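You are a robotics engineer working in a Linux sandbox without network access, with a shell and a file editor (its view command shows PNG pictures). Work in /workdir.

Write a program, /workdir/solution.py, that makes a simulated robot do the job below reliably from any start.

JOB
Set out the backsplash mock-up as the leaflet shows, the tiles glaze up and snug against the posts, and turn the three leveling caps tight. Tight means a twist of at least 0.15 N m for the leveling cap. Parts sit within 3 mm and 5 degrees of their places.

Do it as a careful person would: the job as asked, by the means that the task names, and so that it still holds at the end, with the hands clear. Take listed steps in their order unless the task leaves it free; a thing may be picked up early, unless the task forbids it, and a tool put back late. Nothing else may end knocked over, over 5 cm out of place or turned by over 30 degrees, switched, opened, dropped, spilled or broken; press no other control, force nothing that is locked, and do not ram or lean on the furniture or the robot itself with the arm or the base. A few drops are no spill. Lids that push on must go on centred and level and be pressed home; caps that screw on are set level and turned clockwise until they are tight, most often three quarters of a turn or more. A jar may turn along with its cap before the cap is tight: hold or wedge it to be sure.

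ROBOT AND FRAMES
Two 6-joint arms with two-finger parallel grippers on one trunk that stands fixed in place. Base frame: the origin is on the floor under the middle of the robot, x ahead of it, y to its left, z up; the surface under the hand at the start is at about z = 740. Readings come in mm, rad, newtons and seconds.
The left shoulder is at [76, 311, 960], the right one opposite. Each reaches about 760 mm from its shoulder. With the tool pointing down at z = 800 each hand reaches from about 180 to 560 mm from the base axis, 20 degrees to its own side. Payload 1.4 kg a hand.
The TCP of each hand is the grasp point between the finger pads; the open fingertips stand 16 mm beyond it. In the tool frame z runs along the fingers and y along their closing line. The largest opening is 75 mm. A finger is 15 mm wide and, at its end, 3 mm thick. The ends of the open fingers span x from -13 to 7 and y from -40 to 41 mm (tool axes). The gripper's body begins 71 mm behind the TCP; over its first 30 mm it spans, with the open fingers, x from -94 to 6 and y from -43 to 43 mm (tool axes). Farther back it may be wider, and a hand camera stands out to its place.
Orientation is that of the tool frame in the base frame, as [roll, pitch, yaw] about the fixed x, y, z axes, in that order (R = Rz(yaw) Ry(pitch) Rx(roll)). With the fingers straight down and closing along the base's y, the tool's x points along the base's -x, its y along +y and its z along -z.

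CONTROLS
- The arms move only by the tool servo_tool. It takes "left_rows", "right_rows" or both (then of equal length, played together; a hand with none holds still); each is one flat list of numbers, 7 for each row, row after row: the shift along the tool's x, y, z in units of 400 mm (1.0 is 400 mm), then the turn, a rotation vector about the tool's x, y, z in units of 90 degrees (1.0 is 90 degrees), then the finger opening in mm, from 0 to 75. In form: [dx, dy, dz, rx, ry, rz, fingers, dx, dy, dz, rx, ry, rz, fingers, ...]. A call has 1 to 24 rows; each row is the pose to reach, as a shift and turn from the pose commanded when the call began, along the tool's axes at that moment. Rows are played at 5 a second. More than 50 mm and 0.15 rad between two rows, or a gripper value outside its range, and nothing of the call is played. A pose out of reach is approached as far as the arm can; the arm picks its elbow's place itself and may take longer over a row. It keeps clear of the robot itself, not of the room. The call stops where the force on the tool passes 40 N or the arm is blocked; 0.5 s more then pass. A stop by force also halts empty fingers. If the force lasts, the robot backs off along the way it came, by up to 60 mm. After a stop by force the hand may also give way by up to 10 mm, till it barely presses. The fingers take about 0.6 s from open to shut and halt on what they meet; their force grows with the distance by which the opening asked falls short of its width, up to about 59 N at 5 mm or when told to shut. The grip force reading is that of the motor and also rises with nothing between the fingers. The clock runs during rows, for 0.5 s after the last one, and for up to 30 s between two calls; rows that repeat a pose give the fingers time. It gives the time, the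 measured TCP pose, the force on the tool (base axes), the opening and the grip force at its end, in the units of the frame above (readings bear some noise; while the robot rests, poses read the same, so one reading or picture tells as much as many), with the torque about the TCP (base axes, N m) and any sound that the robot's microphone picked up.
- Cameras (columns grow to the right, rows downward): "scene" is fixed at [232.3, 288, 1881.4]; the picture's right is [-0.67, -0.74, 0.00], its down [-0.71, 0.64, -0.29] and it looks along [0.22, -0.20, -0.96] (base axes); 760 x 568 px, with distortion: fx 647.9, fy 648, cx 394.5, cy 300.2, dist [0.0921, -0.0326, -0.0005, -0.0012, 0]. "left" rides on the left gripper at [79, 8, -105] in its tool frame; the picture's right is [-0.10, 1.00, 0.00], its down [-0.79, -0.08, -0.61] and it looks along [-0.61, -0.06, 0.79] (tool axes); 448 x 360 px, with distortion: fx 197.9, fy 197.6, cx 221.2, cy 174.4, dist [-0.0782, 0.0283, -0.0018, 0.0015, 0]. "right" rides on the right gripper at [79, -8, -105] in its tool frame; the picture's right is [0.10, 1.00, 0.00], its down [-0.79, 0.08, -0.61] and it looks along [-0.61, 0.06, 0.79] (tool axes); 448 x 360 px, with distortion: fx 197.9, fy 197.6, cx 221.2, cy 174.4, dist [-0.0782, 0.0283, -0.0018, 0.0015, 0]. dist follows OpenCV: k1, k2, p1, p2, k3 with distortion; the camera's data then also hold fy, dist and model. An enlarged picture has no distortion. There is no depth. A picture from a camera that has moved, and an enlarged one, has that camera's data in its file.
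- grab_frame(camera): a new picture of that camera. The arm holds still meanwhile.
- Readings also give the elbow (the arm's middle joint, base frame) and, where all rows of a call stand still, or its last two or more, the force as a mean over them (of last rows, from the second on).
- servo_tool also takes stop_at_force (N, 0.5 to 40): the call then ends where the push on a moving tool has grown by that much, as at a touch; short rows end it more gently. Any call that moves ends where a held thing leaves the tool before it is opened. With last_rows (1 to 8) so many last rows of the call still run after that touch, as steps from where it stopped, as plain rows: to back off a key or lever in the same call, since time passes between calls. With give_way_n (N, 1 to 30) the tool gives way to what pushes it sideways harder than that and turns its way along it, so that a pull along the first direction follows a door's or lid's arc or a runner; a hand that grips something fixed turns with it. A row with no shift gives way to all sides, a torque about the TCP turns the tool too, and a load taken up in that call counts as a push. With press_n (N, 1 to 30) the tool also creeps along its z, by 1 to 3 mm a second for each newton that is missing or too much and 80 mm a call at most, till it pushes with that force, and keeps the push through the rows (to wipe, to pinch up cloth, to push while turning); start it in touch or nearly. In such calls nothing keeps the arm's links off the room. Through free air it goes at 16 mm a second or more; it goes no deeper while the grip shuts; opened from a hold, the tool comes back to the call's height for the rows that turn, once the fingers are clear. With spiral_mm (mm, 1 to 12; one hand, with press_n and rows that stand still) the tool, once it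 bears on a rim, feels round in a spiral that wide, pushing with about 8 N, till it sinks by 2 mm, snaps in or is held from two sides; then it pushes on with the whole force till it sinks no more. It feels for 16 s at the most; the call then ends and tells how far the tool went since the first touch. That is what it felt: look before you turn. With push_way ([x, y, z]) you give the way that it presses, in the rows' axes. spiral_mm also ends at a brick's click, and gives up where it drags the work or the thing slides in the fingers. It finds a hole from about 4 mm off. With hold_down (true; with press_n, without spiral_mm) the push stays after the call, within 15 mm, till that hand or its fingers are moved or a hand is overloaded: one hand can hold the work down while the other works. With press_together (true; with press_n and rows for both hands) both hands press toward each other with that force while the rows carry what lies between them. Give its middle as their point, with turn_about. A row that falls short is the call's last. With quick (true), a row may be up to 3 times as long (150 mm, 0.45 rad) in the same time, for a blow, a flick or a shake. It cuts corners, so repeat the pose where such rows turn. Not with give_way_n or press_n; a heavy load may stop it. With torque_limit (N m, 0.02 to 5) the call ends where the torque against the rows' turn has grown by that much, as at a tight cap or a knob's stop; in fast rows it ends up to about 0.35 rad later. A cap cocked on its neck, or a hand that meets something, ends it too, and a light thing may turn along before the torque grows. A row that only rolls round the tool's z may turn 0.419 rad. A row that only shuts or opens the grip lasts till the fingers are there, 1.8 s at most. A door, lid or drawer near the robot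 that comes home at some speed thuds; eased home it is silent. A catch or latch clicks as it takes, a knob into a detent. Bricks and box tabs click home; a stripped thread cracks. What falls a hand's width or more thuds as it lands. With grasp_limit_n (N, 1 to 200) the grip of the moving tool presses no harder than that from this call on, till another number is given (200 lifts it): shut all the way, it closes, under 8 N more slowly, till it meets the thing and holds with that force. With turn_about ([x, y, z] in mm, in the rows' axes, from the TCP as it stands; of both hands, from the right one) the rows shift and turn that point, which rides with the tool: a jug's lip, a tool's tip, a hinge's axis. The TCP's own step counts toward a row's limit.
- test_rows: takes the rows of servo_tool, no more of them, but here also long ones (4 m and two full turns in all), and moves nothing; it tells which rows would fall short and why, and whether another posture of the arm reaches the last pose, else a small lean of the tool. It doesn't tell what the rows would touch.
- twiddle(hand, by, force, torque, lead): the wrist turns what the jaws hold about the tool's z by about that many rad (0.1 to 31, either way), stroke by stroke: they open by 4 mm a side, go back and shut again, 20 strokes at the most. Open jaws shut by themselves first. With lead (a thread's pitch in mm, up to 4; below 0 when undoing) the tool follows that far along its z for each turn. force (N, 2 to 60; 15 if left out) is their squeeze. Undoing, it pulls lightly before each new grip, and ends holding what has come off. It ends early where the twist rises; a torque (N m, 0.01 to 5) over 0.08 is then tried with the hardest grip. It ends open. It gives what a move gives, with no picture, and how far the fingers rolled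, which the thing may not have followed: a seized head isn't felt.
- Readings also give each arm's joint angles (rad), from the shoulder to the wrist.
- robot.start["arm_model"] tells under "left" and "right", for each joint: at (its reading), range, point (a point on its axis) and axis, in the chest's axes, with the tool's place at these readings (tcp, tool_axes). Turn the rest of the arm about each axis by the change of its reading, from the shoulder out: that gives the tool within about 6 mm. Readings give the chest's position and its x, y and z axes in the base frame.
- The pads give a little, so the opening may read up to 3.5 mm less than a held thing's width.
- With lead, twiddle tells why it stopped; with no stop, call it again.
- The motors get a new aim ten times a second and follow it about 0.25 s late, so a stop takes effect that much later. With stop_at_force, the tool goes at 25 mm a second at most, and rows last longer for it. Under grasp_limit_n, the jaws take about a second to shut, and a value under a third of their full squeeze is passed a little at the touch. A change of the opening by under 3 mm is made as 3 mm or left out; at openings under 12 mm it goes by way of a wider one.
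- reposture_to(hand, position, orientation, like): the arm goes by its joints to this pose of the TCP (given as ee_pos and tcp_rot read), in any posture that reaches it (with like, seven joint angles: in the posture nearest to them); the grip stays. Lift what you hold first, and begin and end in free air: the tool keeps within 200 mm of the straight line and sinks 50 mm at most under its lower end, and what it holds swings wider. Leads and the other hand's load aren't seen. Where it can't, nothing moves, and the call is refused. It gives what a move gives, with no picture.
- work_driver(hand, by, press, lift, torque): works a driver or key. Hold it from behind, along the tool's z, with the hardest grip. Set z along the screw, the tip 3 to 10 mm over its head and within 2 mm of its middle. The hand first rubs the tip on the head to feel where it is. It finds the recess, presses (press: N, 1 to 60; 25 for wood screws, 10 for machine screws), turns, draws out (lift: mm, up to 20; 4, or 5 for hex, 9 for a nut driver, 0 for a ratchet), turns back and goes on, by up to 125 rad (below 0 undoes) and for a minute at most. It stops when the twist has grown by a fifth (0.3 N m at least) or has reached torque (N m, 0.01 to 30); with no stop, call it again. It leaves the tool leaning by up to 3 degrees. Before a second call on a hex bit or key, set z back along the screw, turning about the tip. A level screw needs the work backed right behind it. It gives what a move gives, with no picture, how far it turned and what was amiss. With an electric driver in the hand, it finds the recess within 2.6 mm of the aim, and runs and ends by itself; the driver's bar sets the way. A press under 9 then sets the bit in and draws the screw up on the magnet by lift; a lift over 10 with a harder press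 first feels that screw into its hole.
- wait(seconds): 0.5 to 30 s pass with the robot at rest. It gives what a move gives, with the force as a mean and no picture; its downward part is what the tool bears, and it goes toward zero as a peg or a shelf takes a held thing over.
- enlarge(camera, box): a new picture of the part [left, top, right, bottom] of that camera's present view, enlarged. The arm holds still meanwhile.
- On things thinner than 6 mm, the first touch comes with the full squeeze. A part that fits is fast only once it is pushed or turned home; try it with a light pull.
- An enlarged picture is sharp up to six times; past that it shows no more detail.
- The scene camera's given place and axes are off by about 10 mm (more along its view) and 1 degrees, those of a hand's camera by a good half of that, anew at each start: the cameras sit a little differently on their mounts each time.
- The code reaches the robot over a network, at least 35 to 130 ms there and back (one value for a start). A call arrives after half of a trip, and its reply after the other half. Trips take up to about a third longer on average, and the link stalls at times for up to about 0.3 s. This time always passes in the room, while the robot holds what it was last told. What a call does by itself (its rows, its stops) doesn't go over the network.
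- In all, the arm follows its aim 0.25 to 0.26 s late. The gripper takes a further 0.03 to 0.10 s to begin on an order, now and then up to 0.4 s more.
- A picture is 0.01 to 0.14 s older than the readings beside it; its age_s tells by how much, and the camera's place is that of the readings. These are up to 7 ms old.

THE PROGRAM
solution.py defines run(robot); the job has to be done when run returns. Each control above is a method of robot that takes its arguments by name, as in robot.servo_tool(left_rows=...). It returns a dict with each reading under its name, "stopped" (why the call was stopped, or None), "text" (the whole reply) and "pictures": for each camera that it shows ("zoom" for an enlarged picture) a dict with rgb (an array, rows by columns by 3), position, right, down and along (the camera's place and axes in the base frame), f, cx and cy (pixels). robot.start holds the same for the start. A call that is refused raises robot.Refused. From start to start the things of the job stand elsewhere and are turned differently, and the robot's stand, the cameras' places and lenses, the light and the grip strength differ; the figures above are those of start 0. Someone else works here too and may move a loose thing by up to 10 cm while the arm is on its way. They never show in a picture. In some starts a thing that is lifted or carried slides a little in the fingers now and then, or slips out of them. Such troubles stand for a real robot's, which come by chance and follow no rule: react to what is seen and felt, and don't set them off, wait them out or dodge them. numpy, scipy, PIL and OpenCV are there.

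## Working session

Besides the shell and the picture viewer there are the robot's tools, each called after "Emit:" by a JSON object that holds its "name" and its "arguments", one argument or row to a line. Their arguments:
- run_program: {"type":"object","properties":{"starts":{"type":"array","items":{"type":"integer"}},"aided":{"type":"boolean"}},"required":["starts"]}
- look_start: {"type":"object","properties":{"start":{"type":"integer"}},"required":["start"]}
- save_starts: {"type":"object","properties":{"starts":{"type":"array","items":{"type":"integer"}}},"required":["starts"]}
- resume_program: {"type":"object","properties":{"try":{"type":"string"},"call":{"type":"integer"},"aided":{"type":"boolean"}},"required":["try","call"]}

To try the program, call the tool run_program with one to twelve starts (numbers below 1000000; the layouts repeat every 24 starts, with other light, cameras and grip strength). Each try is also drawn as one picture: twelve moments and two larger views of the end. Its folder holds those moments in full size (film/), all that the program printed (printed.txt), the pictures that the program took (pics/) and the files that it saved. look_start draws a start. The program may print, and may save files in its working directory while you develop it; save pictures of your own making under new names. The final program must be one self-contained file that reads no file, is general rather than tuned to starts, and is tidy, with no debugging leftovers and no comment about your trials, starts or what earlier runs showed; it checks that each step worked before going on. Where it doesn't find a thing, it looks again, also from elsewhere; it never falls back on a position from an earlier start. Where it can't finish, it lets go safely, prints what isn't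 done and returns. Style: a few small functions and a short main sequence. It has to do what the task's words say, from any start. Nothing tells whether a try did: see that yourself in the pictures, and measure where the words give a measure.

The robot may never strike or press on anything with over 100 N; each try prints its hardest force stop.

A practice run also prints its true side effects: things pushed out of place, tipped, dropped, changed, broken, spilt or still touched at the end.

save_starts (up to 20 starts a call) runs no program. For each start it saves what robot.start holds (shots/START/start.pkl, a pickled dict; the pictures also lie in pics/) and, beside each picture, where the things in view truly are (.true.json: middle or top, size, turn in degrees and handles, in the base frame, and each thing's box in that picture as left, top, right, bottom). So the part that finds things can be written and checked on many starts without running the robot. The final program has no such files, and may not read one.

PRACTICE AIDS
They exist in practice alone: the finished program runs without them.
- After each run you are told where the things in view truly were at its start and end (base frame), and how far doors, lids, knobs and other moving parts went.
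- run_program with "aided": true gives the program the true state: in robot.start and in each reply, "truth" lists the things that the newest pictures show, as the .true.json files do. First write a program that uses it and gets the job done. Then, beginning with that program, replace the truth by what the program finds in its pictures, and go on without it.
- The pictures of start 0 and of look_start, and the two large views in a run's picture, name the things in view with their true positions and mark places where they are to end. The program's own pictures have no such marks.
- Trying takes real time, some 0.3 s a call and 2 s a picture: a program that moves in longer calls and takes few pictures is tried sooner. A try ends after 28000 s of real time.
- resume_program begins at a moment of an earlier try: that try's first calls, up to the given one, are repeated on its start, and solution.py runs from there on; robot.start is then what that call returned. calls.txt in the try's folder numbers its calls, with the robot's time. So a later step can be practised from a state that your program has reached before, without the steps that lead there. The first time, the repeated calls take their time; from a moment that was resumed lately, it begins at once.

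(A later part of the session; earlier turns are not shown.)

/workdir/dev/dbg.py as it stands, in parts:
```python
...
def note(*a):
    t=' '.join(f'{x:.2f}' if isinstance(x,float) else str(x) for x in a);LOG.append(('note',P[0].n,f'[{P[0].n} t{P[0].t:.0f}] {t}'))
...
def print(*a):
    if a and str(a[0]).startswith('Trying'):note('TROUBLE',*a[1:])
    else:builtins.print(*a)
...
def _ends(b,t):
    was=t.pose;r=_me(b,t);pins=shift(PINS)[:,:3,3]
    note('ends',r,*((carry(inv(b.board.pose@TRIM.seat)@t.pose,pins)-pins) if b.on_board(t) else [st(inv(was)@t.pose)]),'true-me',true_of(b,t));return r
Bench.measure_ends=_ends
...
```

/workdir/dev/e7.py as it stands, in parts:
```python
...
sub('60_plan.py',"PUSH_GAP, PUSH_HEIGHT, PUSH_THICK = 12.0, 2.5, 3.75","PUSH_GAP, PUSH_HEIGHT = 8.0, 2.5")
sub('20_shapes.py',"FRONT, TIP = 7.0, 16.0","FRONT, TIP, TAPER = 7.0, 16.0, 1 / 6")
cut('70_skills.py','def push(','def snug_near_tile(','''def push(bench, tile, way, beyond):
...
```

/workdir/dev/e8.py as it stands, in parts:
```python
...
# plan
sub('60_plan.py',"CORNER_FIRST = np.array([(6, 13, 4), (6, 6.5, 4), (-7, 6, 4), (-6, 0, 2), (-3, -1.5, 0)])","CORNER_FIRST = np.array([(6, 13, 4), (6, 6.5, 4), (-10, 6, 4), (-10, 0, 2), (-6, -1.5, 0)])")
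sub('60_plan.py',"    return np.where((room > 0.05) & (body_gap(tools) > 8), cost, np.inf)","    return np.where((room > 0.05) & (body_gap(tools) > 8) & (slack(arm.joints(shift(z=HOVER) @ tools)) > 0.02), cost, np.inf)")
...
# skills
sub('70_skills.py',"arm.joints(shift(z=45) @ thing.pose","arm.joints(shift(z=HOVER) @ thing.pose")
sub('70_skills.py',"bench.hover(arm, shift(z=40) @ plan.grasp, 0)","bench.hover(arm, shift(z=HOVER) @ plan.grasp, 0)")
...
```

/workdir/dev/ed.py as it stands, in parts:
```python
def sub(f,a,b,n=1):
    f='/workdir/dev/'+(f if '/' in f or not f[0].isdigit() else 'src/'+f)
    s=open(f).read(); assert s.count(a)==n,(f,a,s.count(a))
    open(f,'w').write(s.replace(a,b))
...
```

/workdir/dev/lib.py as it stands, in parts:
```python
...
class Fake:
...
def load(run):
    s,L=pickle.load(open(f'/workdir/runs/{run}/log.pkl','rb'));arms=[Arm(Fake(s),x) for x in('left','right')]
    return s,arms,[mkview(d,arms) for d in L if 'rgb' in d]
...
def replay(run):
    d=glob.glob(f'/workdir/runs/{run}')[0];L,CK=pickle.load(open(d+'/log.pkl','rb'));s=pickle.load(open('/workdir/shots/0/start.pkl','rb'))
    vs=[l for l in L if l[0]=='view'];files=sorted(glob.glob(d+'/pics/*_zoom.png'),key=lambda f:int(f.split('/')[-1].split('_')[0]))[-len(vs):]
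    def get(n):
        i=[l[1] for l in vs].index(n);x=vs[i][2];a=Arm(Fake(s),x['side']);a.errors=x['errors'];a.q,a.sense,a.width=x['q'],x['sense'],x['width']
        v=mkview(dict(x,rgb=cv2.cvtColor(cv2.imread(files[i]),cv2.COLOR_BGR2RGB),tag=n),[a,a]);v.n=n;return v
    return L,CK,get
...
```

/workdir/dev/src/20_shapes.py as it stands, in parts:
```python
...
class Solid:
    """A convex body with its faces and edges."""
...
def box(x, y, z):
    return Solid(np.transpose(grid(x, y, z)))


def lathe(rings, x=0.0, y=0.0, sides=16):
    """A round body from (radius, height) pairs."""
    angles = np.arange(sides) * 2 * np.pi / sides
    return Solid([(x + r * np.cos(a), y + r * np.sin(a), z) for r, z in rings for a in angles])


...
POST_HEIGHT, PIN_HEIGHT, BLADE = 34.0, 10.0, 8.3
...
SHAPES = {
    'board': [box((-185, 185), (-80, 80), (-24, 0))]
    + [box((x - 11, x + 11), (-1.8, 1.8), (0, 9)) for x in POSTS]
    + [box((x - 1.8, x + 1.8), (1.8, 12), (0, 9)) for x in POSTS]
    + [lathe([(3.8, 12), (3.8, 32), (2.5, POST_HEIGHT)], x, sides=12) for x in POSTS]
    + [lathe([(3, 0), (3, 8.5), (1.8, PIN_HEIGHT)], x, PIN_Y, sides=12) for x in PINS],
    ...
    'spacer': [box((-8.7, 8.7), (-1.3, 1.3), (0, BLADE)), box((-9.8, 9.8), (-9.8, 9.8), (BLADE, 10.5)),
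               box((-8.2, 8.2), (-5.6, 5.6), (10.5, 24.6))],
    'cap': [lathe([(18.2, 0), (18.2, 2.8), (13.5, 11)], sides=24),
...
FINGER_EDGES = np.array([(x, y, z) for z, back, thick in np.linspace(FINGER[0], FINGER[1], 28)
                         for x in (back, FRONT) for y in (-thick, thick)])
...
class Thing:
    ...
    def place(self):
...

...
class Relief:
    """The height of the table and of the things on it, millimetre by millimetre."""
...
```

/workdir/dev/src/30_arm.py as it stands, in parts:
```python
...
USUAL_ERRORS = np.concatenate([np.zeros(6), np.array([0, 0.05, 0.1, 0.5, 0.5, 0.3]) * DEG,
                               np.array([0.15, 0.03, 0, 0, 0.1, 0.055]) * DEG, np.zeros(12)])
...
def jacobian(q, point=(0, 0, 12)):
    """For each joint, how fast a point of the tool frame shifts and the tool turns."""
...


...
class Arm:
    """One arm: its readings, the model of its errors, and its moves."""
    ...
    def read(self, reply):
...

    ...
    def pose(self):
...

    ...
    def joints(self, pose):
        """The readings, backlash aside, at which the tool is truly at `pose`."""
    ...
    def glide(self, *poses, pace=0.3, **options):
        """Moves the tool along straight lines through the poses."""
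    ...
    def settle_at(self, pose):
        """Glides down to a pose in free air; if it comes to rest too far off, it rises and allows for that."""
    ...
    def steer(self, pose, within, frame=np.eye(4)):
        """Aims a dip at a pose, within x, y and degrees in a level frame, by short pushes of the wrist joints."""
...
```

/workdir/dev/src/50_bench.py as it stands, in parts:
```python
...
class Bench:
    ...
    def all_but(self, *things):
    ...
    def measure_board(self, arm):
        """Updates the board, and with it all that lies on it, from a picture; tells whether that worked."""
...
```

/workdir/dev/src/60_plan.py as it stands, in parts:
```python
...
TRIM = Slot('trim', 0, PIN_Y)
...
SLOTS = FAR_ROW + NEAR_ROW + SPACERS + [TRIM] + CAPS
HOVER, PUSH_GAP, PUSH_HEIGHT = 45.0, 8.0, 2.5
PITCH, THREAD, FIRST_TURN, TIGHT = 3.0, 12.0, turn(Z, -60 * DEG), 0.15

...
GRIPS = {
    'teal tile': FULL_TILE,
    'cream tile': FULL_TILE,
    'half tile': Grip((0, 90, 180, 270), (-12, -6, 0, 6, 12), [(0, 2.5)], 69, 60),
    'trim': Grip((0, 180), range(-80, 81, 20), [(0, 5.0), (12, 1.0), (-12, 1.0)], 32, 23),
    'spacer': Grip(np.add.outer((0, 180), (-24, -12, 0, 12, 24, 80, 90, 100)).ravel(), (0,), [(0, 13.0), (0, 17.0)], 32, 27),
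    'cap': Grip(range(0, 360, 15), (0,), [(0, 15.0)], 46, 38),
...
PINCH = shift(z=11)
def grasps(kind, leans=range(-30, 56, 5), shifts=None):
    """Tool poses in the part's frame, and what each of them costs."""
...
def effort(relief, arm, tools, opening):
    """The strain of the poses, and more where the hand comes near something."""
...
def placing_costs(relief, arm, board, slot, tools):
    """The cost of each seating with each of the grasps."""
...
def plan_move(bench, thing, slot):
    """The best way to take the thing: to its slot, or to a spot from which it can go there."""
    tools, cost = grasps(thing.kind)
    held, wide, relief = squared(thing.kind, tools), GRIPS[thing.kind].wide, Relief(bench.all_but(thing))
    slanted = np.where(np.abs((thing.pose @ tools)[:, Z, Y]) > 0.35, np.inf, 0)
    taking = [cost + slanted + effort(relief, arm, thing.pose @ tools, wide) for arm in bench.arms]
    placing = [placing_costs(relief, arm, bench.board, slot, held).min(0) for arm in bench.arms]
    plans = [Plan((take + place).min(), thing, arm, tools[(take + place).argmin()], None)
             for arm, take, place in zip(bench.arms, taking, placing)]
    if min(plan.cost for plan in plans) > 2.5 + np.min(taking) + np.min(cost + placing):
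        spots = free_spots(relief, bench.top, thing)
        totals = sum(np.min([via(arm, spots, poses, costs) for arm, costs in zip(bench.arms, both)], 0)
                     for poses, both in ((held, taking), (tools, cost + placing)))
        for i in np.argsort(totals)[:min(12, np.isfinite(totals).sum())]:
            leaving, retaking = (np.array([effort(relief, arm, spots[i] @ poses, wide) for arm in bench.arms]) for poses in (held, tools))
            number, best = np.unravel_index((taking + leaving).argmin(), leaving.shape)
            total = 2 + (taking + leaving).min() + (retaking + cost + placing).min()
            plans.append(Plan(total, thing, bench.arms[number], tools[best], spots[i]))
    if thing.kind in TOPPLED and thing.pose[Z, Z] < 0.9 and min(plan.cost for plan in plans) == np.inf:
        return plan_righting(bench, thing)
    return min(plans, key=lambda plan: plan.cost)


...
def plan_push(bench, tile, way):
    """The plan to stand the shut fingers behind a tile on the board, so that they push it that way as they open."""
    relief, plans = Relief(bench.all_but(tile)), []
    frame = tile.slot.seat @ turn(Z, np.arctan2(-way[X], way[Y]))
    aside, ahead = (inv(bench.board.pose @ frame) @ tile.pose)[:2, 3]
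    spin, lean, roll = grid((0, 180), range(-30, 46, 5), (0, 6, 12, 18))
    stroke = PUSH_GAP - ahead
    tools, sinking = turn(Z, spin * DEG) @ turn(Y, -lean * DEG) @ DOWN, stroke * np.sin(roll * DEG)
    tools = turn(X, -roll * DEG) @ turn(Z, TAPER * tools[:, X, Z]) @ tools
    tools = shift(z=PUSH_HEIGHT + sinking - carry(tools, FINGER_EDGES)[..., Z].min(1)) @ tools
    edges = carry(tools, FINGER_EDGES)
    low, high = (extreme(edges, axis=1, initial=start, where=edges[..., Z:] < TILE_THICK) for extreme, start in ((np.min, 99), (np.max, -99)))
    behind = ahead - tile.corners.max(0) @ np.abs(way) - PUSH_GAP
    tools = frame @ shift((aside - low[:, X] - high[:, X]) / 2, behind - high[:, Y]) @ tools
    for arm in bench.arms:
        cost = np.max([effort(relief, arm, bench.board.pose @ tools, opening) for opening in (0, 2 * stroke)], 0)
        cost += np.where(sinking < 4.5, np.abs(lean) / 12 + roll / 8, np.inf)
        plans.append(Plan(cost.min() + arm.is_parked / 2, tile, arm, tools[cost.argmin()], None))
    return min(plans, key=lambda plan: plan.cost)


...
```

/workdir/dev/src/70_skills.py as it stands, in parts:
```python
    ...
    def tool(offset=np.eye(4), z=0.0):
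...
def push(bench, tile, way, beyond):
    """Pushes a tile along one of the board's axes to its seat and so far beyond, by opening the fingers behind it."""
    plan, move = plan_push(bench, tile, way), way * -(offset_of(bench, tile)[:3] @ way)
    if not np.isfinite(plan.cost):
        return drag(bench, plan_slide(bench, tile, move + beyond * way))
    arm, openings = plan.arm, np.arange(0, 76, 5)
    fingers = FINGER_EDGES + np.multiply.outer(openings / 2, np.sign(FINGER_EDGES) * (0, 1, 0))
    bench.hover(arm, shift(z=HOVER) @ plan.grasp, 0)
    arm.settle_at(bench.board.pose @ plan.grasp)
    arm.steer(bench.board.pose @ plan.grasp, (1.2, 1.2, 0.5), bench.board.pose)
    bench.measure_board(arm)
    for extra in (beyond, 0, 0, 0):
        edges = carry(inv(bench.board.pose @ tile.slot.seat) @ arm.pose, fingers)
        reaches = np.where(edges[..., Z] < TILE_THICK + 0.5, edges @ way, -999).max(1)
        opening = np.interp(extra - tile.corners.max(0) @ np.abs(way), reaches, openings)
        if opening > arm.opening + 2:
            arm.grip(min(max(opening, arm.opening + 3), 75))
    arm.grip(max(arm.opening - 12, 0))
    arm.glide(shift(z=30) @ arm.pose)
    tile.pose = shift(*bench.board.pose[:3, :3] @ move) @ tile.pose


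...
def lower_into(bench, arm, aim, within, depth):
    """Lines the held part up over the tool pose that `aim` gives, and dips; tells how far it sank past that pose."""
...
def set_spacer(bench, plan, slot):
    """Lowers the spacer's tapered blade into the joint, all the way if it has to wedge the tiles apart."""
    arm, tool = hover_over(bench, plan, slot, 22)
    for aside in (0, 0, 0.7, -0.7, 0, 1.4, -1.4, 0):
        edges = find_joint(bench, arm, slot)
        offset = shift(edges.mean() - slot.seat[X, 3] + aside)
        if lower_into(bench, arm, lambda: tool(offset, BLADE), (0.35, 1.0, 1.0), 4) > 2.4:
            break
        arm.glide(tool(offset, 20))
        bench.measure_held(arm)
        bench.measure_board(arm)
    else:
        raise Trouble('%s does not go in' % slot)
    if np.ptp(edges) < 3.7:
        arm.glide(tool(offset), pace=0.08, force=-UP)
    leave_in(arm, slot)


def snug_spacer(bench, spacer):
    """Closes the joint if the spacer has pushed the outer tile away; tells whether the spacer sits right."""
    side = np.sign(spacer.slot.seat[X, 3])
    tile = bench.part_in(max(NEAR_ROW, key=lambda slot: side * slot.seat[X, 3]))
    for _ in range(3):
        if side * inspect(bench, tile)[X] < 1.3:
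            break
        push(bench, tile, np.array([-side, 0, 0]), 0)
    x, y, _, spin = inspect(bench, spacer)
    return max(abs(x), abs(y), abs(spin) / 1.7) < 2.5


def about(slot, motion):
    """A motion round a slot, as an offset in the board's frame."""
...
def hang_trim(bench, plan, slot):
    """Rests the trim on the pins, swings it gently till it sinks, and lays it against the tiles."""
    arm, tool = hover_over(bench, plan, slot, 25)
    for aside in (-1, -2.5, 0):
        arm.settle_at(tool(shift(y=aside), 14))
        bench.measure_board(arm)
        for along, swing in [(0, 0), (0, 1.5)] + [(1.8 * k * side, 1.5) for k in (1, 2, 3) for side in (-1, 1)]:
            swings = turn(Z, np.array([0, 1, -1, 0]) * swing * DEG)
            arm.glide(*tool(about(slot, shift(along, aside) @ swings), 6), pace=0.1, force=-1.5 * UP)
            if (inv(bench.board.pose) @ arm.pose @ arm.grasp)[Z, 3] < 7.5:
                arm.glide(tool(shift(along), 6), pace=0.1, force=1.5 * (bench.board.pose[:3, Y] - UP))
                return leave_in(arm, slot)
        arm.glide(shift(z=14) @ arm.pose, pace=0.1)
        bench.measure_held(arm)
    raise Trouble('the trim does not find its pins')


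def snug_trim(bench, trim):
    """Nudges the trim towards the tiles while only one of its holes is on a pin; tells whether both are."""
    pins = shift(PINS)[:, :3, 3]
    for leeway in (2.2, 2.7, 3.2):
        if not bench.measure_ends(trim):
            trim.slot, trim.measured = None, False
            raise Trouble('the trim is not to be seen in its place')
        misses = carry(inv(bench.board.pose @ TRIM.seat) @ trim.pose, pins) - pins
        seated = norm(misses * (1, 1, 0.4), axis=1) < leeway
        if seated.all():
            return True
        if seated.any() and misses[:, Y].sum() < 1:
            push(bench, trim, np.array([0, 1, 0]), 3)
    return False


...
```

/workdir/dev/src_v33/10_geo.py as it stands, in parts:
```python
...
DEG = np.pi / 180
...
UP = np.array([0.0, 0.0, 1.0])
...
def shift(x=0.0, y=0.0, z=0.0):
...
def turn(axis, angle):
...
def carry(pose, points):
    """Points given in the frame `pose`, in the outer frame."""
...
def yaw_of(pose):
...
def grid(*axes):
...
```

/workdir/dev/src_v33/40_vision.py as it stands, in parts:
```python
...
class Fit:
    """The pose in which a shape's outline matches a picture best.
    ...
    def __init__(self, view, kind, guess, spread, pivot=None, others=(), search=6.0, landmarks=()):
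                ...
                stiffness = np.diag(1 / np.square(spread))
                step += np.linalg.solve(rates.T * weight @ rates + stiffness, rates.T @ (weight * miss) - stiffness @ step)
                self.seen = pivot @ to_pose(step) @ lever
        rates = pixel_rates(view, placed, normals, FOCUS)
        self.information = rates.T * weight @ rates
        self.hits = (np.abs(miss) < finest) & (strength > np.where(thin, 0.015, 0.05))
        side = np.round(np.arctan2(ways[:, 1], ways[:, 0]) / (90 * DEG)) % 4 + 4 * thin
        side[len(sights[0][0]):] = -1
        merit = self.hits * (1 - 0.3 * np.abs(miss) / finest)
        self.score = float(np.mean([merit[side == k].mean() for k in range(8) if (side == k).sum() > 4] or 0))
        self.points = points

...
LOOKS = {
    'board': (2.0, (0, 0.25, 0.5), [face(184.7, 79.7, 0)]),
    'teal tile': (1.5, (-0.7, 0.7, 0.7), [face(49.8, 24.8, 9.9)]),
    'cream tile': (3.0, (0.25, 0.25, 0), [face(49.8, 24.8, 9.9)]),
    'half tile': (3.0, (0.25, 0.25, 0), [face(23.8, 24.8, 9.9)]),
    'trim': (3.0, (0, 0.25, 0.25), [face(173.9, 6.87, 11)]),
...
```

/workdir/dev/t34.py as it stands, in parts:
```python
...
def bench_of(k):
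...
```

View /tmp/m.png

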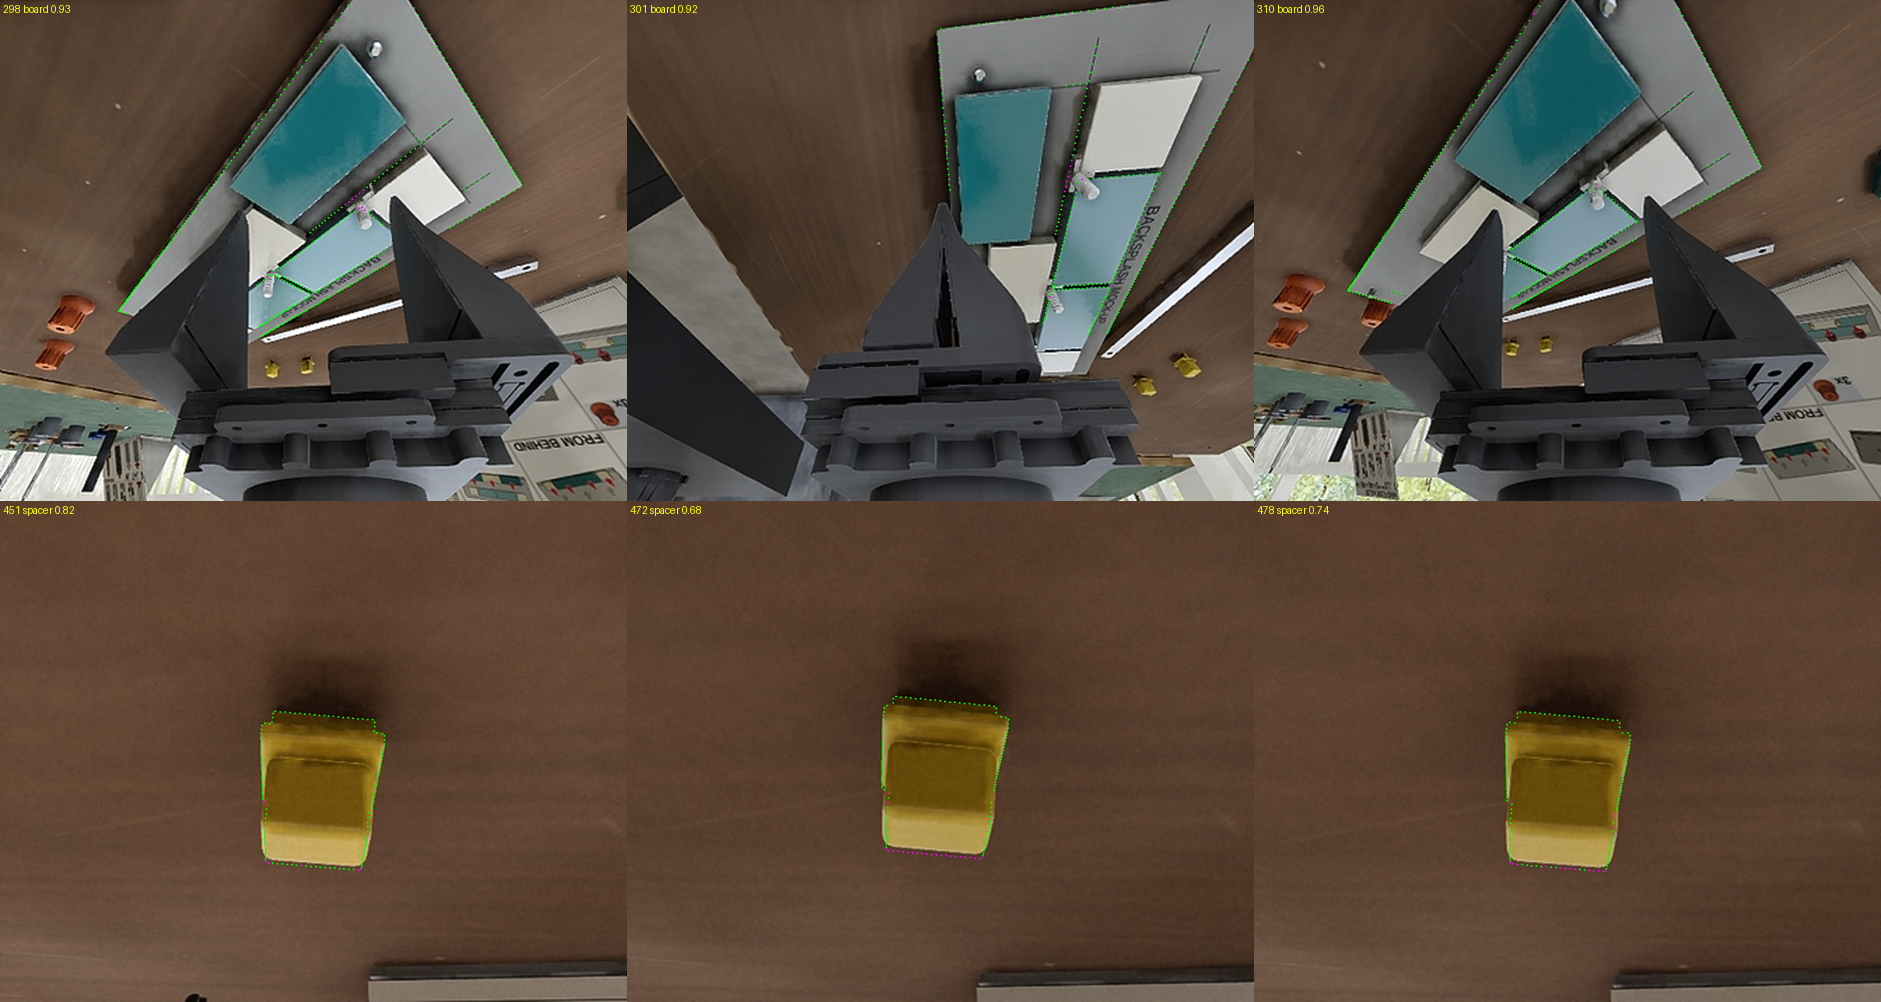

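```bash
cd /workdir/dev; cat lib.py traj.py ed.py; ls /workdir/runs | tail -32 | tr '\n' ' '
```

```text
import glob,pickle,json,sys
from util import mont
for _f in sorted(glob.glob('/workdir/dev/src/*.py')): exec(compile(open(_f).read(),_f,'exec'))
np.set_printoptions(precision=2,suppress=True,linewidth=190)
class Fake:
    def __init__(s,start): s.start=start
def mkview(d,arms):
    v=View.__new__(View);v.arm=arms[d['side']!='left'];v.q=d['q'];v.sense=d['sense'];v.width=d['width'];v.rgb=d['rgb'].astype(np.float32);v.f=d['f'];v.centre=d['centre'];v.tag=d['tag'];v.d=d;return v
def load(run):
    s,L=pickle.load(open(f'/workdir/runs/{run}/log.pkl','rb'));arms=[Arm(Fake(s),x) for x in('left','right')]
    return s,arms,[mkview(d,arms) for d in L if 'rgb' in d]
KIND={'tile mock-up board':'board','cream half tile':'half tile','teal subway tile':'teal tile','cream subway tile':'cream tile','joint spacer':'spacer','edge trim':'trim','leveling cap':'cap'}
def tpose(t): return shift(*t['centre'][:2],764 if 'board' in t['name'] else 740)@turn(Z,t['yaw']*DEG)
def truth(s): return [Thing(KIND[t['name']],tpose(t)) for t in {(t['name'],tuple(t['centre'])):t for t in s['truth']}.values()]
def show(v,fits=(),k=2,gam=.8):
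    im=cv2.resize(np.uint8(255*(v.rgb/255)**gam),None,fx=k,fy=k,interpolation=cv2.INTER_CUBIC)
    for f in fits:
        if not hasattr(f,'points'):continue
        for p,h in zip(v.pixels(carry(f.seen,f.points)),f.hits): cv2.circle(im,tuple(np.int32((p+.5)*k)),0 if k<2 else 1,(0,255,0) if h else (255,0,255),-1)
    return im
def replay(run):
    d=glob.glob(f'/workdir/runs/{run}')[0];L,CK=pickle.load(open(d+'/log.pkl','rb'));s=pickle.load(open('/workdir/shots/0/start.pkl','rb'))
    vs=[l for l in L if l[0]=='view'];files=sorted(glob.glob(d+'/pics/*_zoom.png'),key=lambda f:int(f.split('/')[-1].split('_')[0]))[-len(vs):]
    def get(n):
        i=[l[1] for l in vs].index(n);x=vs[i][2];a=Arm(Fake(s),x['side']);a.errors=x['errors'];a.q,a.sense,a.width=x['q'],x['sense'],x['width']
        v=mkview(dict(x,rgb=cv2.cvtColor(cv2.imread(files[i]),cv2.COLOR_BGR2RGB),tag=n),[a,a]);v.n=n;return v
    return L,CK,get
def st(p): return to_step(p)*[1,1,1,1/DEG,1/DEG,1/DEG]
def from_ck(run,name):
    ALL=FAR_ROW+NEAR_ROW+SPACERS+[TRIM]+CAPS
    n,d=pickle.load(open(f'/workdir/runs/{run}/log.pkl','rb'))[1][name];b=Bench(Fake(pickle.load(open('/workdir/shots/0/start.pkl','rb'))));b.top=Solid(d['top'])
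    for k,p,c,s,m in d['things']:
        t=Thing(k,p,None if c is None else [Solid(c)]);t.slot=None if s is None else ALL[s];t.measured=m;b.things.append(t)
    b.board=b.things[0];b.done=[t.slot for t in b.things if t.slot]
    for a,x in zip(b.arms,d['arms']):vars(a).update(x)
    return b
from lib import *
d=glob.glob(f'/workdir/runs/{sys.argv[1]}')[0];L,CK=pickle.load(open(d+'/log.pkl','rb'));a0,a1=map(int,sys.argv[2:4])
s=pickle.load(open('/workdir/shots/0/start.pkl','rb'));arms=[Arm(Fake(s),x) for x in('left','right')];B=shift(z=740);side=0
A={l[1]:l for l in L if l[0]=='aim'}
for l in L:
    if l[0]=='call' and l[1] in A:side=int(A[l[1]][2]=='right')
    if l[0]=='view':side=int(l[2]['side']=='right');arms[side].errors=l[2]['errors']
    if l[0]=='fit' and l[2]=='board' and l[3]>.78:B=l[6]
    if a0<=l[1]<=a1:
        if l[0]=='call':
            a=arms[side];a.read(l[4]);T=inv(B)@a.true_pose(a.q);r=l[4]
            print(l[1],l[3] or '',round(r['time']),a.side[0],'tcp',T[:3,3].round(1),'z',T[:3,2],'e',((A[l[1]][3]-A[l[1]][4])/DEG).round(1) if l[1] in A else '','F',(B[:3,:3].T@r[a.side+'_contact_force']).round(1),'w',a.width,'q',a.q,(r['stopped'] or '')[:70])
        if l[0]=='fit':print('   fit',l[2],round(l[3],2),(to_step(inv(l[5])@l[6])*[1,1,1,57,57,57]).round(1),(inv(B)@l[6])[:3,3].round(1))
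        if l[0]=='note':print('  ',l[2][:150])
def sub(f,a,b,n=1):
    f='/workdir/dev/'+(f if '/' in f or not f[0].isdigit() else 'src/'+f)
    s=open(f).read(); assert s.count(a)==n,(f,a,s.count(a))
    open(f,'w').write(s.replace(a,b))
def cut(f,a,b,new):
    f='/workdir/dev/'+(f if '/' in f or not f[0].isdigit() else 'src/'+f)
    s=open(f).read(); i=s.index(a); j=s.index(b,i+1) if b else len(s)
    open(f,'w').write(s[:i]+new+s[j:])
020_start3 020_start4 020_start7 020_start9 021_start0 022_start0 023_start0 024_start0 025_start0 026_start0 027_start0 028_start0 029_start0 030_start0 031_start1 031_start3 032_start1 032_start2 032_start3 032_start4 033_start2 033_start5 033_start6 033_start7 034_start3 034_start4 034_start6 034_start7 035_start3 035_start4 035_start6 035_start7 
```

```bash
cd /workdir/dev; cat > t38.py <<'E'
from lib import *
import os
data=[]
for run in sorted(glob.glob('/workdir/runs/03[2-5]_*')):
    L,CK,get=replay(os.path.basename(run));by={}
    for l in L:
        if l[0]=='fit' and l[2]=='spacer':by.setdefault(l[1],[]).append(l)
    for n,F in by.items():
        l=max(F,key=lambda l:l[3])
        if l[3]>.6 and l[6][2,3]<760:data.append((get(n),l[6],l[3]))
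print(len(data))
def test(solids,name):
    LOOKS['spacer']=(1.0,(0,1,-1),solids);S=[Fit(v,'spacer',p,[3,3,1.5,.015,.015,.1],search=2).score for v,p,_ in data]
    print(name,np.mean(S).round(3),np.sort(S)[[0,1,2,4,8]],flush=True)
base=SHAPES['spacer'];test(base,'old')
def rounded(x,y,z0,z1,c,cz=None):
    cz=c if cz is None else cz
    return Solid(np.vstack([np.transpose(grid(xs,ys,zs)) for xs,ys,zs in [((-x,x),(c-y,y-c),(z0,z1-cz)),((c-x,x-c),(-y,y),(z0,z1-cz)),((c-x,x-c),(c-y,y-c),(z1,))]]))
for x,y,z,c in[(8.2,5.6,24.6,.8),(8.5,6,25,1.2),(8.5,6,25,1.8),(8.5,5.8,24.6,1.4),(8.5,6,24.6,1.4),(8.8,6,25,1.6),(8.2,5.8,24.8,1.2)]:
    test(base[:2]+[rounded(x,y,10.5,z,c)],(x,y,z,c))
E
python3 t38.py
cat > t39.py <<'E'
from lib import *
import os
s=pickle.load(open('/workdir/shots/0/start.pkl','rb'))
for run in sorted(glob.glob('/workdir/runs/03[4-5]_*')):
    L,CK=pickle.load(open(run+'/log.pkl','rb'));arms=[Arm(Fake(s),x) for x in('left','right')];A={l[1]:l for l in L if l[0]=='aim'};H=[];out=[];side=0;B=np.eye(4)
    for l in L:
        if l[0]=='call' and l[1] in A:side=int(A[l[1]][2]=='right')
        if l[0]=='view':side=int(l[2]['side']=='right');arms[side].errors=l[2]['errors']
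        if l[0]=='fit' and l[2]=='board' and l[3]>.7:
            B=l[6];a=arms[side]
            if a.width<3:last=carry(inv(B)@a.pose,FINGER_EDGES)[:,2].min(),np.degrees(np.arcsin(abs(a.pose[2,1])))
        if l[0]=='call':arms[side].read(l[4])
        if l[0]=='note' and ' push ' in l[2]:out.append('%.1f/%d'%last)
    print(run[-10:],*out)
E
python3 t39.py
```

```text
66
old 0.912 [0.69 0.71 0.71 0.75 0.84]
(8.2, 5.6, 24.6, 0.8) 0.931 [0.78 0.84 0.85 0.86 0.88]
(8.5, 6, 25, 1.2) 0.932 [0.75 0.77 0.77 0.82 0.91]
(8.5, 6, 25, 1.8) 0.934 [0.77 0.87 0.87 0.87 0.89]
(8.5, 5.8, 24.6, 1.4) 0.948 [0.78 0.93 0.93 0.93 0.94]
(8.5, 6, 24.6, 1.4) 0.944 [0.77 0.91 0.93 0.93 0.94]
(8.8, 6, 25, 1.6) 0.951 [0.78 0.93 0.94 0.94 0.95]
(8.2, 5.8, 24.8, 1.2) 0.928 [0.78 0.83 0.84 0.84 0.86]
034_start3 0.7/0 2.2/0 1.0/0 1.5/0 0.9/0 0.9/0 3.5/11 4.4/11 5.6/11 2.7/11 3.5/11 3.1/11 6.4/11 2.1/11 1.0/0 5.6/11 4.3/11 5.9/11
034_start4
034_start6 -0.1/0 2.0/0 0.7/0 2.4/0 2.4/0 1.5/0
034_start7 4.7/0 1.3/0 1.6/0 0.8/0 0.4/0
035_start3 46.8/0 1.7/0 1.4/0 1.6/0 3.1/0 3.8/11 3.1/11 7.5/11
035_start4 2.7/0 4.5/0 2.3/0 0.6/0 1.4/0 1.2/1 0.8/0
035_start6 0.7/0 -0.0/0 0.2/0 1.8/0 2.4/0
035_start7 3.4/0 1.3/0 -1.8/0 1.2/0 3.4/0 2.0/0
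```

```bash
cd /workdir/dev; cat > e9.py <<'E'
from ed import *
sub('20_shapes.py',"""               box((-8.2, 8.2), (-5.6, 5.6), (10.5, 24.6))],""","""               bevelled(8.5, 5.8, 10.5, 24.6, 1.4)],""")
sub('20_shapes.py',"""def lathe(""","""def bevelled(x, y, bottom, top, bevel):
    \"\"\"An upright box, given by half its length and width, with bevelled edges.\"\"\"
    cores = [(x, y - bevel, top - bevel), (x - bevel, y, top - bevel), (x - bevel, y - bevel, top)]
    return Solid(np.vstack([box((-a, a), (-b, b), (bottom, c)).corners for a, b, c in cores]))


def lathe(""")
sub('60_plan.py',"45.0, 8.0, 2.5","45.0, 8.0, 4.0")
sub('60_plan.py',"PUSH_HEIGHT + sinking -","PUSH_HEIGHT + 0.7 * sinking -")
sub('70_skills.py',"""    arm.settle_at(bench.board.pose @ plan.grasp)
    arm.steer(bench.board.pose @ plan.grasp, (1.2, 1.2, 0.5), bench.board.pose)
    bench.measure_board(arm)
""","""    for rise in (0, 2):
        arm.settle_at(shift(z=rise) @ bench.board.pose @ plan.grasp)
        arm.steer(bench.board.pose @ plan.grasp, (1.2, 1.2, 0.5), bench.board.pose)
        bench.measure_board(arm)
        if carry(arm.pose, FINGER_EDGES)[:, Z].min() > bench.board.place[Z] + 0.7:
            break
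""")
sub('40_vision.py',"if (side == k).sum() > 4] or 0))","if (side == k).sum() > fewest] or 0))")
sub('40_vision.py',"""        merit = self.hits""","""        fewest = 9 if kind == 'trim' else 4
        merit = self.hits""")
sub('70_skills.py',"""        misses = carry(inv(bench.board.pose @ TRIM.seat) @ trim.pose, pins) - pins
""","""        holes = carry(inv(bench.board.pose @ TRIM.seat) @ trim.pose, pins)
        misses = holes[holes[:, X].argsort()] - pins
""")
sub('70_skills.py',"""                arm.glide(tool(shift(along), 6), pace=0.1, force=1.5 * (bench.board.pose[:3, Y] - UP))
""","""                arm.glide(*tool(about(slot, shift(along) @ turn(Z, 1.5 * SWING)), 6), pace=0.1,
                          force=1.5 * (bench.board.pose[:3, Y] - UP))
""")
sub('70_skills.py',"""            swings = turn(Z, np.array([0, 1, -1, 0]) * swing * DEG)
            arm.glide(*tool(about(slot, shift(along, aside) @ swings), 6)""","""            arm.glide(*tool(about(slot, shift(along, aside) @ turn(Z, swing * SWING)), 6)""")
sub('60_plan.py',"PITCH, THREAD","SWING = np.array([0, 1, -1, 0]) * DEG\nPITCH, THREAD")
sub('70_skills.py',"""        offset = shift(edges.mean() - slot.seat[X, 3] + aside)
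        if lower_into(bench, arm, lambda: tool(offset, BLADE), (0.35, 1.0, 1.0), 4) > 2.4:
""","""        offset, course = shift(edges.mean() - slot.seat[X, 3] + aside), jacobian(arm.q)[1, :3] @ bench.board.pose[:3, :3]
        ahead = shift(y=3.5 * course[Y] / course[Z])
        if lower_into(bench, arm, lambda: tool(ahead @ offset, BLADE), (0.35, 1.0, 1.0), 4) > 2.4:
""")
sub('70_skills.py',"abs(spin) / 1.7) < 2.5","abs(spin) / 1.8) < 2.2")
sub('dbg.py',"""    note('ends',r,*((carry(inv(b.board.pose@TRIM.seat)@t.pose,pins)-pins) if""","""    h=carry(inv(b.board.pose@TRIM.seat)@t.pose,pins)
    note('ends',r,*((h[h[:,0].argsort()]-pins) if""")
E
python3 e9.py; cat t37.py t34.py; python3 - <<'E'
import json,glob,numpy as np
R={}
for k in range(12):
    seen=set()
    for f in glob.glob(f'/workdir/shots/{k}/**/*scene*.true.json',recursive=True):
        T=json.load(open(f));T=T if isinstance(T,list) else T.get('things',T)
        for t in T:
            c=t.get('centre')
            if c: R.setdefault(t['name'],[]).append((round(min(np.hypot(c[0]-60,c[1]-s*300) for s in(-1,1))),k,int(c[0]),int(c[1]),t['tilt']))
for n,v in R.items(): print(n,sorted(v)[:2],sorted(v)[-5:],'tilted',[x for x in v if x[4]>3])
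E
```

```text
from t34 import *
# plan costs for all parts of all layouts
for k in range(12):
    b=bench_of(k);out=[];t0=time.time()
    for s in SLOTS:
        ts=[t for t in b.things if t.kind==s.kind and not t.slot]
        if not ts:out.append(s.kind[:2]+' none');continue
        p=min((plan_move(b,t,s) for t in ts),key=lambda p:p.cost)
        if not np.isfinite(p.cost):p=min((plan_drag(b,t) for t in ts),key=lambda p:p.cost);tag='D'
        else:tag='s'*(p.spot is not None)
        t=p.thing;t.slot=s;t.pose=b.board.pose@s.seat
        pl=min(placing_costs(Relief(b.all_but(t)),a,b.board,s,squared(s.kind,grasps(s.kind)[0])).min() for a in b.arms)
        out.append('%s %s%.1f'%(s.kind[:2],tag,p.cost)+('' if pl<1 else '(P%.1f)'%pl)+('/%.1f'%plan_turning(b,t).cost if s in CAPS else ''))
    print(k,' '.join(out),'%.0fs'%(time.time()-t0))
from lib import *
import time
def bench_of(k):
    s=pickle.load(open(f'/workdir/shots/{k}/start.pkl','rb'));T=json.load(open(glob.glob(f'/workdir/shots/{k}/pics/*scene.true.json')[0]))
    T=T if isinstance(T,list) else T['things']
    b=from_ck('033_start5','stock');b.things=[Thing(KIND[t['name']],tpose(t)) for t in T if t['name'] in KIND];b.board=[t for t in b.things if t.kind=='board'][0]
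    return b
if __name__=='__main__':
  for k in range(12):
    b=bench_of(k);out=[]
    for s in FAR_ROW:
        t=[t for t in b.things if t.kind==s.kind and not t.slot][0];t.slot=s;t.pose=b.board.pose@s.seat
    for s in NEAR_ROW:
        t=[t for t in b.things if t.kind==s.kind and not t.slot][0];t.slot=s
        t.pose=b.board.pose@s.way[0]@s.seat;p=plan_push(b,t,np.array([0,1,0]));out.append('y %.1f%s'%(p.cost,p.arm.side[0]))
        for sg in ([-1,1] if s.kind=='cream tile' else [np.sign(s.seat[0,3])]):
            t.pose=b.board.pose@shift(3*sg)@s.seat;p=plan_push(b,t,np.array([-sg,0,0]));out.append('x %.1f%s'%(p.cost,p.arm.side[0]))
        t.pose=b.board.pose@s.seat
    print(k,b.board.place[:2],round(yaw_of(b.board.pose)/DEG),' '.join(out))
tile mock-up board [(382, 3, 425, -186, 0), (446, 2, 468, -120, 0)] [(484, 1, 466, -37, 0), (486, 11, 488, -70, 0), (489, 10, 490, 67, 0), (496, 0, 477, 31, 0), (546, 9, 538, 36, 0)] tilted []
cream half tile [(389, 6, 442, -373, 0), (399, 10, 459, -288, 0)] [(638, 8, 698, -276, 0), (640, 0, 697, -362, 0), (700, 11, 712, -556, 0), (710, 7, 764, -390, 0), (730, 3, 732, -585, 0)] tilted []
teal subway tile [(203, 10, 263, 313, 0), (220, 2, 280, 292, 0)] [(601, 1, 653, 205, 0), (619, 1, 662, 444, 0), (619, 11, 679, 276, 0), (671, 9, 730, 336, 0), (685, 3, 693, 39, 0)] tilted []
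cream subway tile [(397, 9, 457, 299, 0), (398, 7, 443, 192, 0)] [(446, 8, 505, 336, 0), (467, 5, 516, 201, 0), (488, 11, 538, 204, 0), (493, 1, 551, 254, 0), (525, 3, 520, 47, 0)] tilted []
joint spacer [(206, 2, 266, -288, 0), (238, 10, 262, -175, 0)] [(638, 4, 665, -502, 0), (644, 1, 689, -437, 0), (656, 7, 715, -258, 0), (661, 10, 721, -322, 0), (696, 2, 732, -482, 0)] tilted [(387, 4, 439, -376, 106)]
edge trim [(333, 0, 307, -77, 0), (358, 1, 322, 56, 0)] [(634, 11, 653, -77, 0), (638, 10, 632, 18, 0), (642, 6, 653, 54, 0), (659, 3, 713, -209, 0), (700, 9, 693, -2, 0)] tilted []
leveling cap [(205, 2, 250, -224, 0), (208, 1, 267, -281, 0)] [(406, 7, 466, -319, 0), (411, 11, 448, -436, 0), (415, 4, 440, -468, 0), (421, 4, 388, -564, 0), (437, 11, 492, -363, 0)] tilted []
```

```bash
cd /workdir/dev; cat > t40.py <<'E'
from t34 import *
for k,xy in((2,(732,-482)),(10,(721,-322)),(7,(715,-258)),(1,(689,-437))):
    b=bench_of(k);t=min(b.things,key=lambda t:norm(t.place[:2]-xy));a=b.arms[1];print(k,t.kind,round(yaw_of(t.pose)/DEG))
    GRIPS['spacer']=GRIPS['spacer']._replace(spins=np.arange(0,360,6))
    tools,cost=grasps('spacer',leans=range(20,66,5));e=effort(Relief(b.all_but(t)),a,t.pose@tools,32)
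    sp,al,le,stn=grid(GRIPS['spacer'].spins,(0,),range(20,66,5),(0,1));f=np.isfinite(e);q=a.joints(t.pose@tools)
    i=np.flatnonzero(f)[np.argsort(e[f])][:8]
    print([(int(sp[j]),int(le[j]),int(stn[j]),round(e[j],1),round(q[j,2],2)) for j in i],sorted(set(sp[f].tolist())))
E
python3 t40.py
```

```text
2 spacer -59
[(36, 55, 1, np.float64(0.9), np.float64(-0.79)), (30, 55, 1, np.float64(1.6), np.float64(-0.84))] [30, 36]
10 spacer 0
[(18, 55, 1, np.float64(0.0), np.float64(-0.49)), (0, 50, 0, np.float64(0.1), np.float64(-0.55)), (0, 50, 1, np.float64(0.1), np.float64(-0.55)), (354, 50, 0, np.float64(0.2), np.float64(-0.55)), (354, 50, 1, np.float64(0.2), np.float64(-0.55)), (24, 55, 1, np.float64(0.2), np.float64(-0.56)), (6, 50, 0, np.float64(0.2), np.float64(-0.56)), (6, 50, 1, np.float64(0.2), np.float64(-0.56))] [0, 6, 12, 18, 24, 30, 36, 318, 324, 330, 336, 342, 348, 354]
7 spacer 172
[(210, 55, 1, np.float64(0.0), np.float64(-0.43)), (216, 55, 1, np.float64(0.0), np.float64(-0.49)), (204, 55, 1, np.float64(0.0), np.float64(-0.39)), (204, 50, 0, np.float64(0.1), np.float64(-0.53)), (204, 50, 1, np.float64(0.1), np.float64(-0.53)), (222, 55, 1, np.float64(0.2), np.float64(-0.58)), (210, 50, 0, np.float64(0.2), np.float64(-0.58)), (210, 50, 1, np.float64(0.2), np.float64(-0.58))] [162, 168, 174, 180, 186, 192, 198, 204, 210, 216, 222, 228, 234]
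1 spacer 56
[(264, 55, 1, np.float64(0.0), np.float64(-0.42)), (276, 50, 1, np.float64(0.0), np.float64(-0.44)), (270, 50, 0, np.float64(0.0), np.float64(-0.49)), (282, 50, 0, np.float64(0.0), np.float64(-0.4)), (276, 50, 0, np.float64(0.0), np.float64(-0.44)), (270, 50, 1, np.float64(0.0), np.float64(-0.49)), (312, 50, 0, np.float64(0.0), np.float64(-0.47)), (306, 50, 0, np.float64(0.0), np.float64(-0.43))] [246, 252, 258, 264, 270, 276, 282, 288, 294, 300, 306, 312, 318, 324, 330, 336, 342]
```

```bash
cd /workdir/dev; cat > t40.py <<'E'
from t34 import *
b=bench_of(2);a=b.arms[1];a.errors=USUAL_ERRORS.copy();R=Relief([])
for stances in([(0,13),(0,17)],[(20,13),(-20,13),(20,16),(-20,16)],[(35,11),(-35,11),(35,14),(-35,14)],[(50,9),(-50,9),(50,12),(-50,12)]):
    GRIPS['spacer']=GRIPS['spacer']._replace(spins=np.arange(-60,61,12),stances=stances)
    tools,cost=grasps('spacer',leans=range(20,81,3));sp,al,le,stn=grid(GRIPS['spacer'].spins,(0,),range(20,81,3),range(len(stances)))
    for r in range(780,600,-3):
        e=effort(R,a,shift(60+r,-300,740)@tools,32)
        if np.isfinite(e).any():j=e.argmin();print(stances[stn[j]],r,sp[j],le[j],(tools[j]@PINCH)[2,3].round(1),np.degrees(np.arcsin(tools[j][2,1])).round(),a.joints(shift(60+r,-300,740)@tools[j]));break
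E
python3 t40.py
```

```text
(0, 17) 714 0 56 25.6 0.0 [ 0.    1.45 -1.05  0.16  0.   -0.  ]
(20, 16) 717 -24 53 29.6 20.0 [ 0.    1.46 -1.07  0.19 -0.14  0.52]
(35, 14) 735 -36 53 30.2 35.0 [ 0.    1.5  -1.07  0.06 -0.19  0.83]
(50, 12) 750 -48 50 29.8 50.0 [ 0.01  1.55 -1.06 -0.08 -0.25  1.12]
```

```bash
cd /workdir/dev; cat > e10.py <<'E'
from ed import *
sub('60_plan.py',"(-24, -12, 0, 12, 24, 80, 90, 100)","(-60, -48, -36, -24, -12, 0, 12, 24, 36, 48, 60, 70, 80, 90, 100, 110)")
sub('60_plan.py',"""    placing = [placing_costs(relief, arm, bench.board, slot, held).min(0) for arm in bench.arms]
""","""    askew = np.where((held * tools)[:, :3, Y].sum(1) < 0.9, np.inf, 0)
    placing = [askew + placing_costs(relief, arm, bench.board, slot, held).min(0) for arm in bench.arms]
""")
E
python3 e10.py; python3 t37.py; python3 build.py dbg.py full.py; cp -r src src_v36
```

```text
0 te 0.5 te 0.9 ha s2.0 ha s3.1 cr 0.5 te 0.4 te 1.8 sp 1.5 sp 1.8 tr 0.0 ca 0.3/1.3 ca 0.8/0.8 ca 0.1/1.3 17s
1 te 0.4 te 1.6 ha 2.0 ha 0.3 cr 0.8 te 0.9 te D2.6 sp 1.5 sp 1.8 tr 0.0 ca 0.2/1.4 ca 0.4/0.9 ca 0.0/1.1 16s
2 te 0.2 te s2.0 ha 0.6 ha 0.8 cr 0.8 te 0.8 te 2.3 sp 0.1 sp 6.1 tr 2.1 ca 0.0/1.2 ca 0.2/1.5 ca 0.0/1.1 17s
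3 te 0.0 te s2.0 ha 2.8(P1.7) ha D7.6 cr 1.7 te D1.9 te D3.8 sp 0.0 sp 0.0 tr D5.4 ca 0.0/1.1 ca 0.0/1.1 ca 0.2/1.4 23s
4 te 0.3 te 0.6 ha 1.0 ha 0.3 cr 0.8 te 0.7 te 2.5 sp 0.0 sp 0.7 tr D4.7 ca 0.0/1.2 ca 0.2/1.8 ca 0.0/1.1 16s
5 te 0.6 te 0.9 ha 1.2 ha s2.5 cr 0.8 te 0.6 te D1.9 sp 0.0 sp 0.0 tr 3.1 ca 0.1/1.3 ca 0.3/1.3 ca 0.0/1.1 19s
6 te 0.0 te 0.3 ha s2.1 ha 0.3 cr 0.4 te 0.7 te 0.9 sp 0.2 sp 1.5 tr D4.3 ca 0.0/0.9 ca 0.1/0.8 ca 0.2/1.4 17s
7 te 0.7 te 0.6 ha 1.6 ha D5.4 cr 0.8 te 2.0 te D2.4 sp 1.4 sp 1.7 tr 2.4 ca 0.1/1.3 ca 0.3/1.4 ca 0.0/1.2 15s
8 te 0.0 te 0.4 ha s2.0 ha s3.3 cr 0.4 te 0.4 te 1.4 sp 0.0 sp 0.2 tr 1.8 ca 0.1/0.9 ca 0.5/0.8 ca 0.2/1.6 14s
9 te 2.1(P1.4) te s4.3(P1.4) ha s3.2 ha 0.9 cr 0.8 te 1.9 te D2.3 sp 0.3 sp 0.3 tr D6.7 ca 0.4/1.8 ca 0.7/1.4 ca 0.3/2.0 14s
10 te 0.2 te 0.5 ha s2.2 ha 0.6 cr 0.4 te 0.6 te 1.2 sp 0.3 sp 0.9 tr 3.0 ca 0.2/1.2 ca 0.5/0.8 ca 0.2/1.8 13s
11 te 1.9 te s2.2 ha 2.1 ha D4.3 cr 0.8 te 0.6 te 1.6 sp 0.5 sp 1.6 tr D5.2 ca 0.2/1.4 ca 0.4/1.5 ca 0.0/1.1 13s
```

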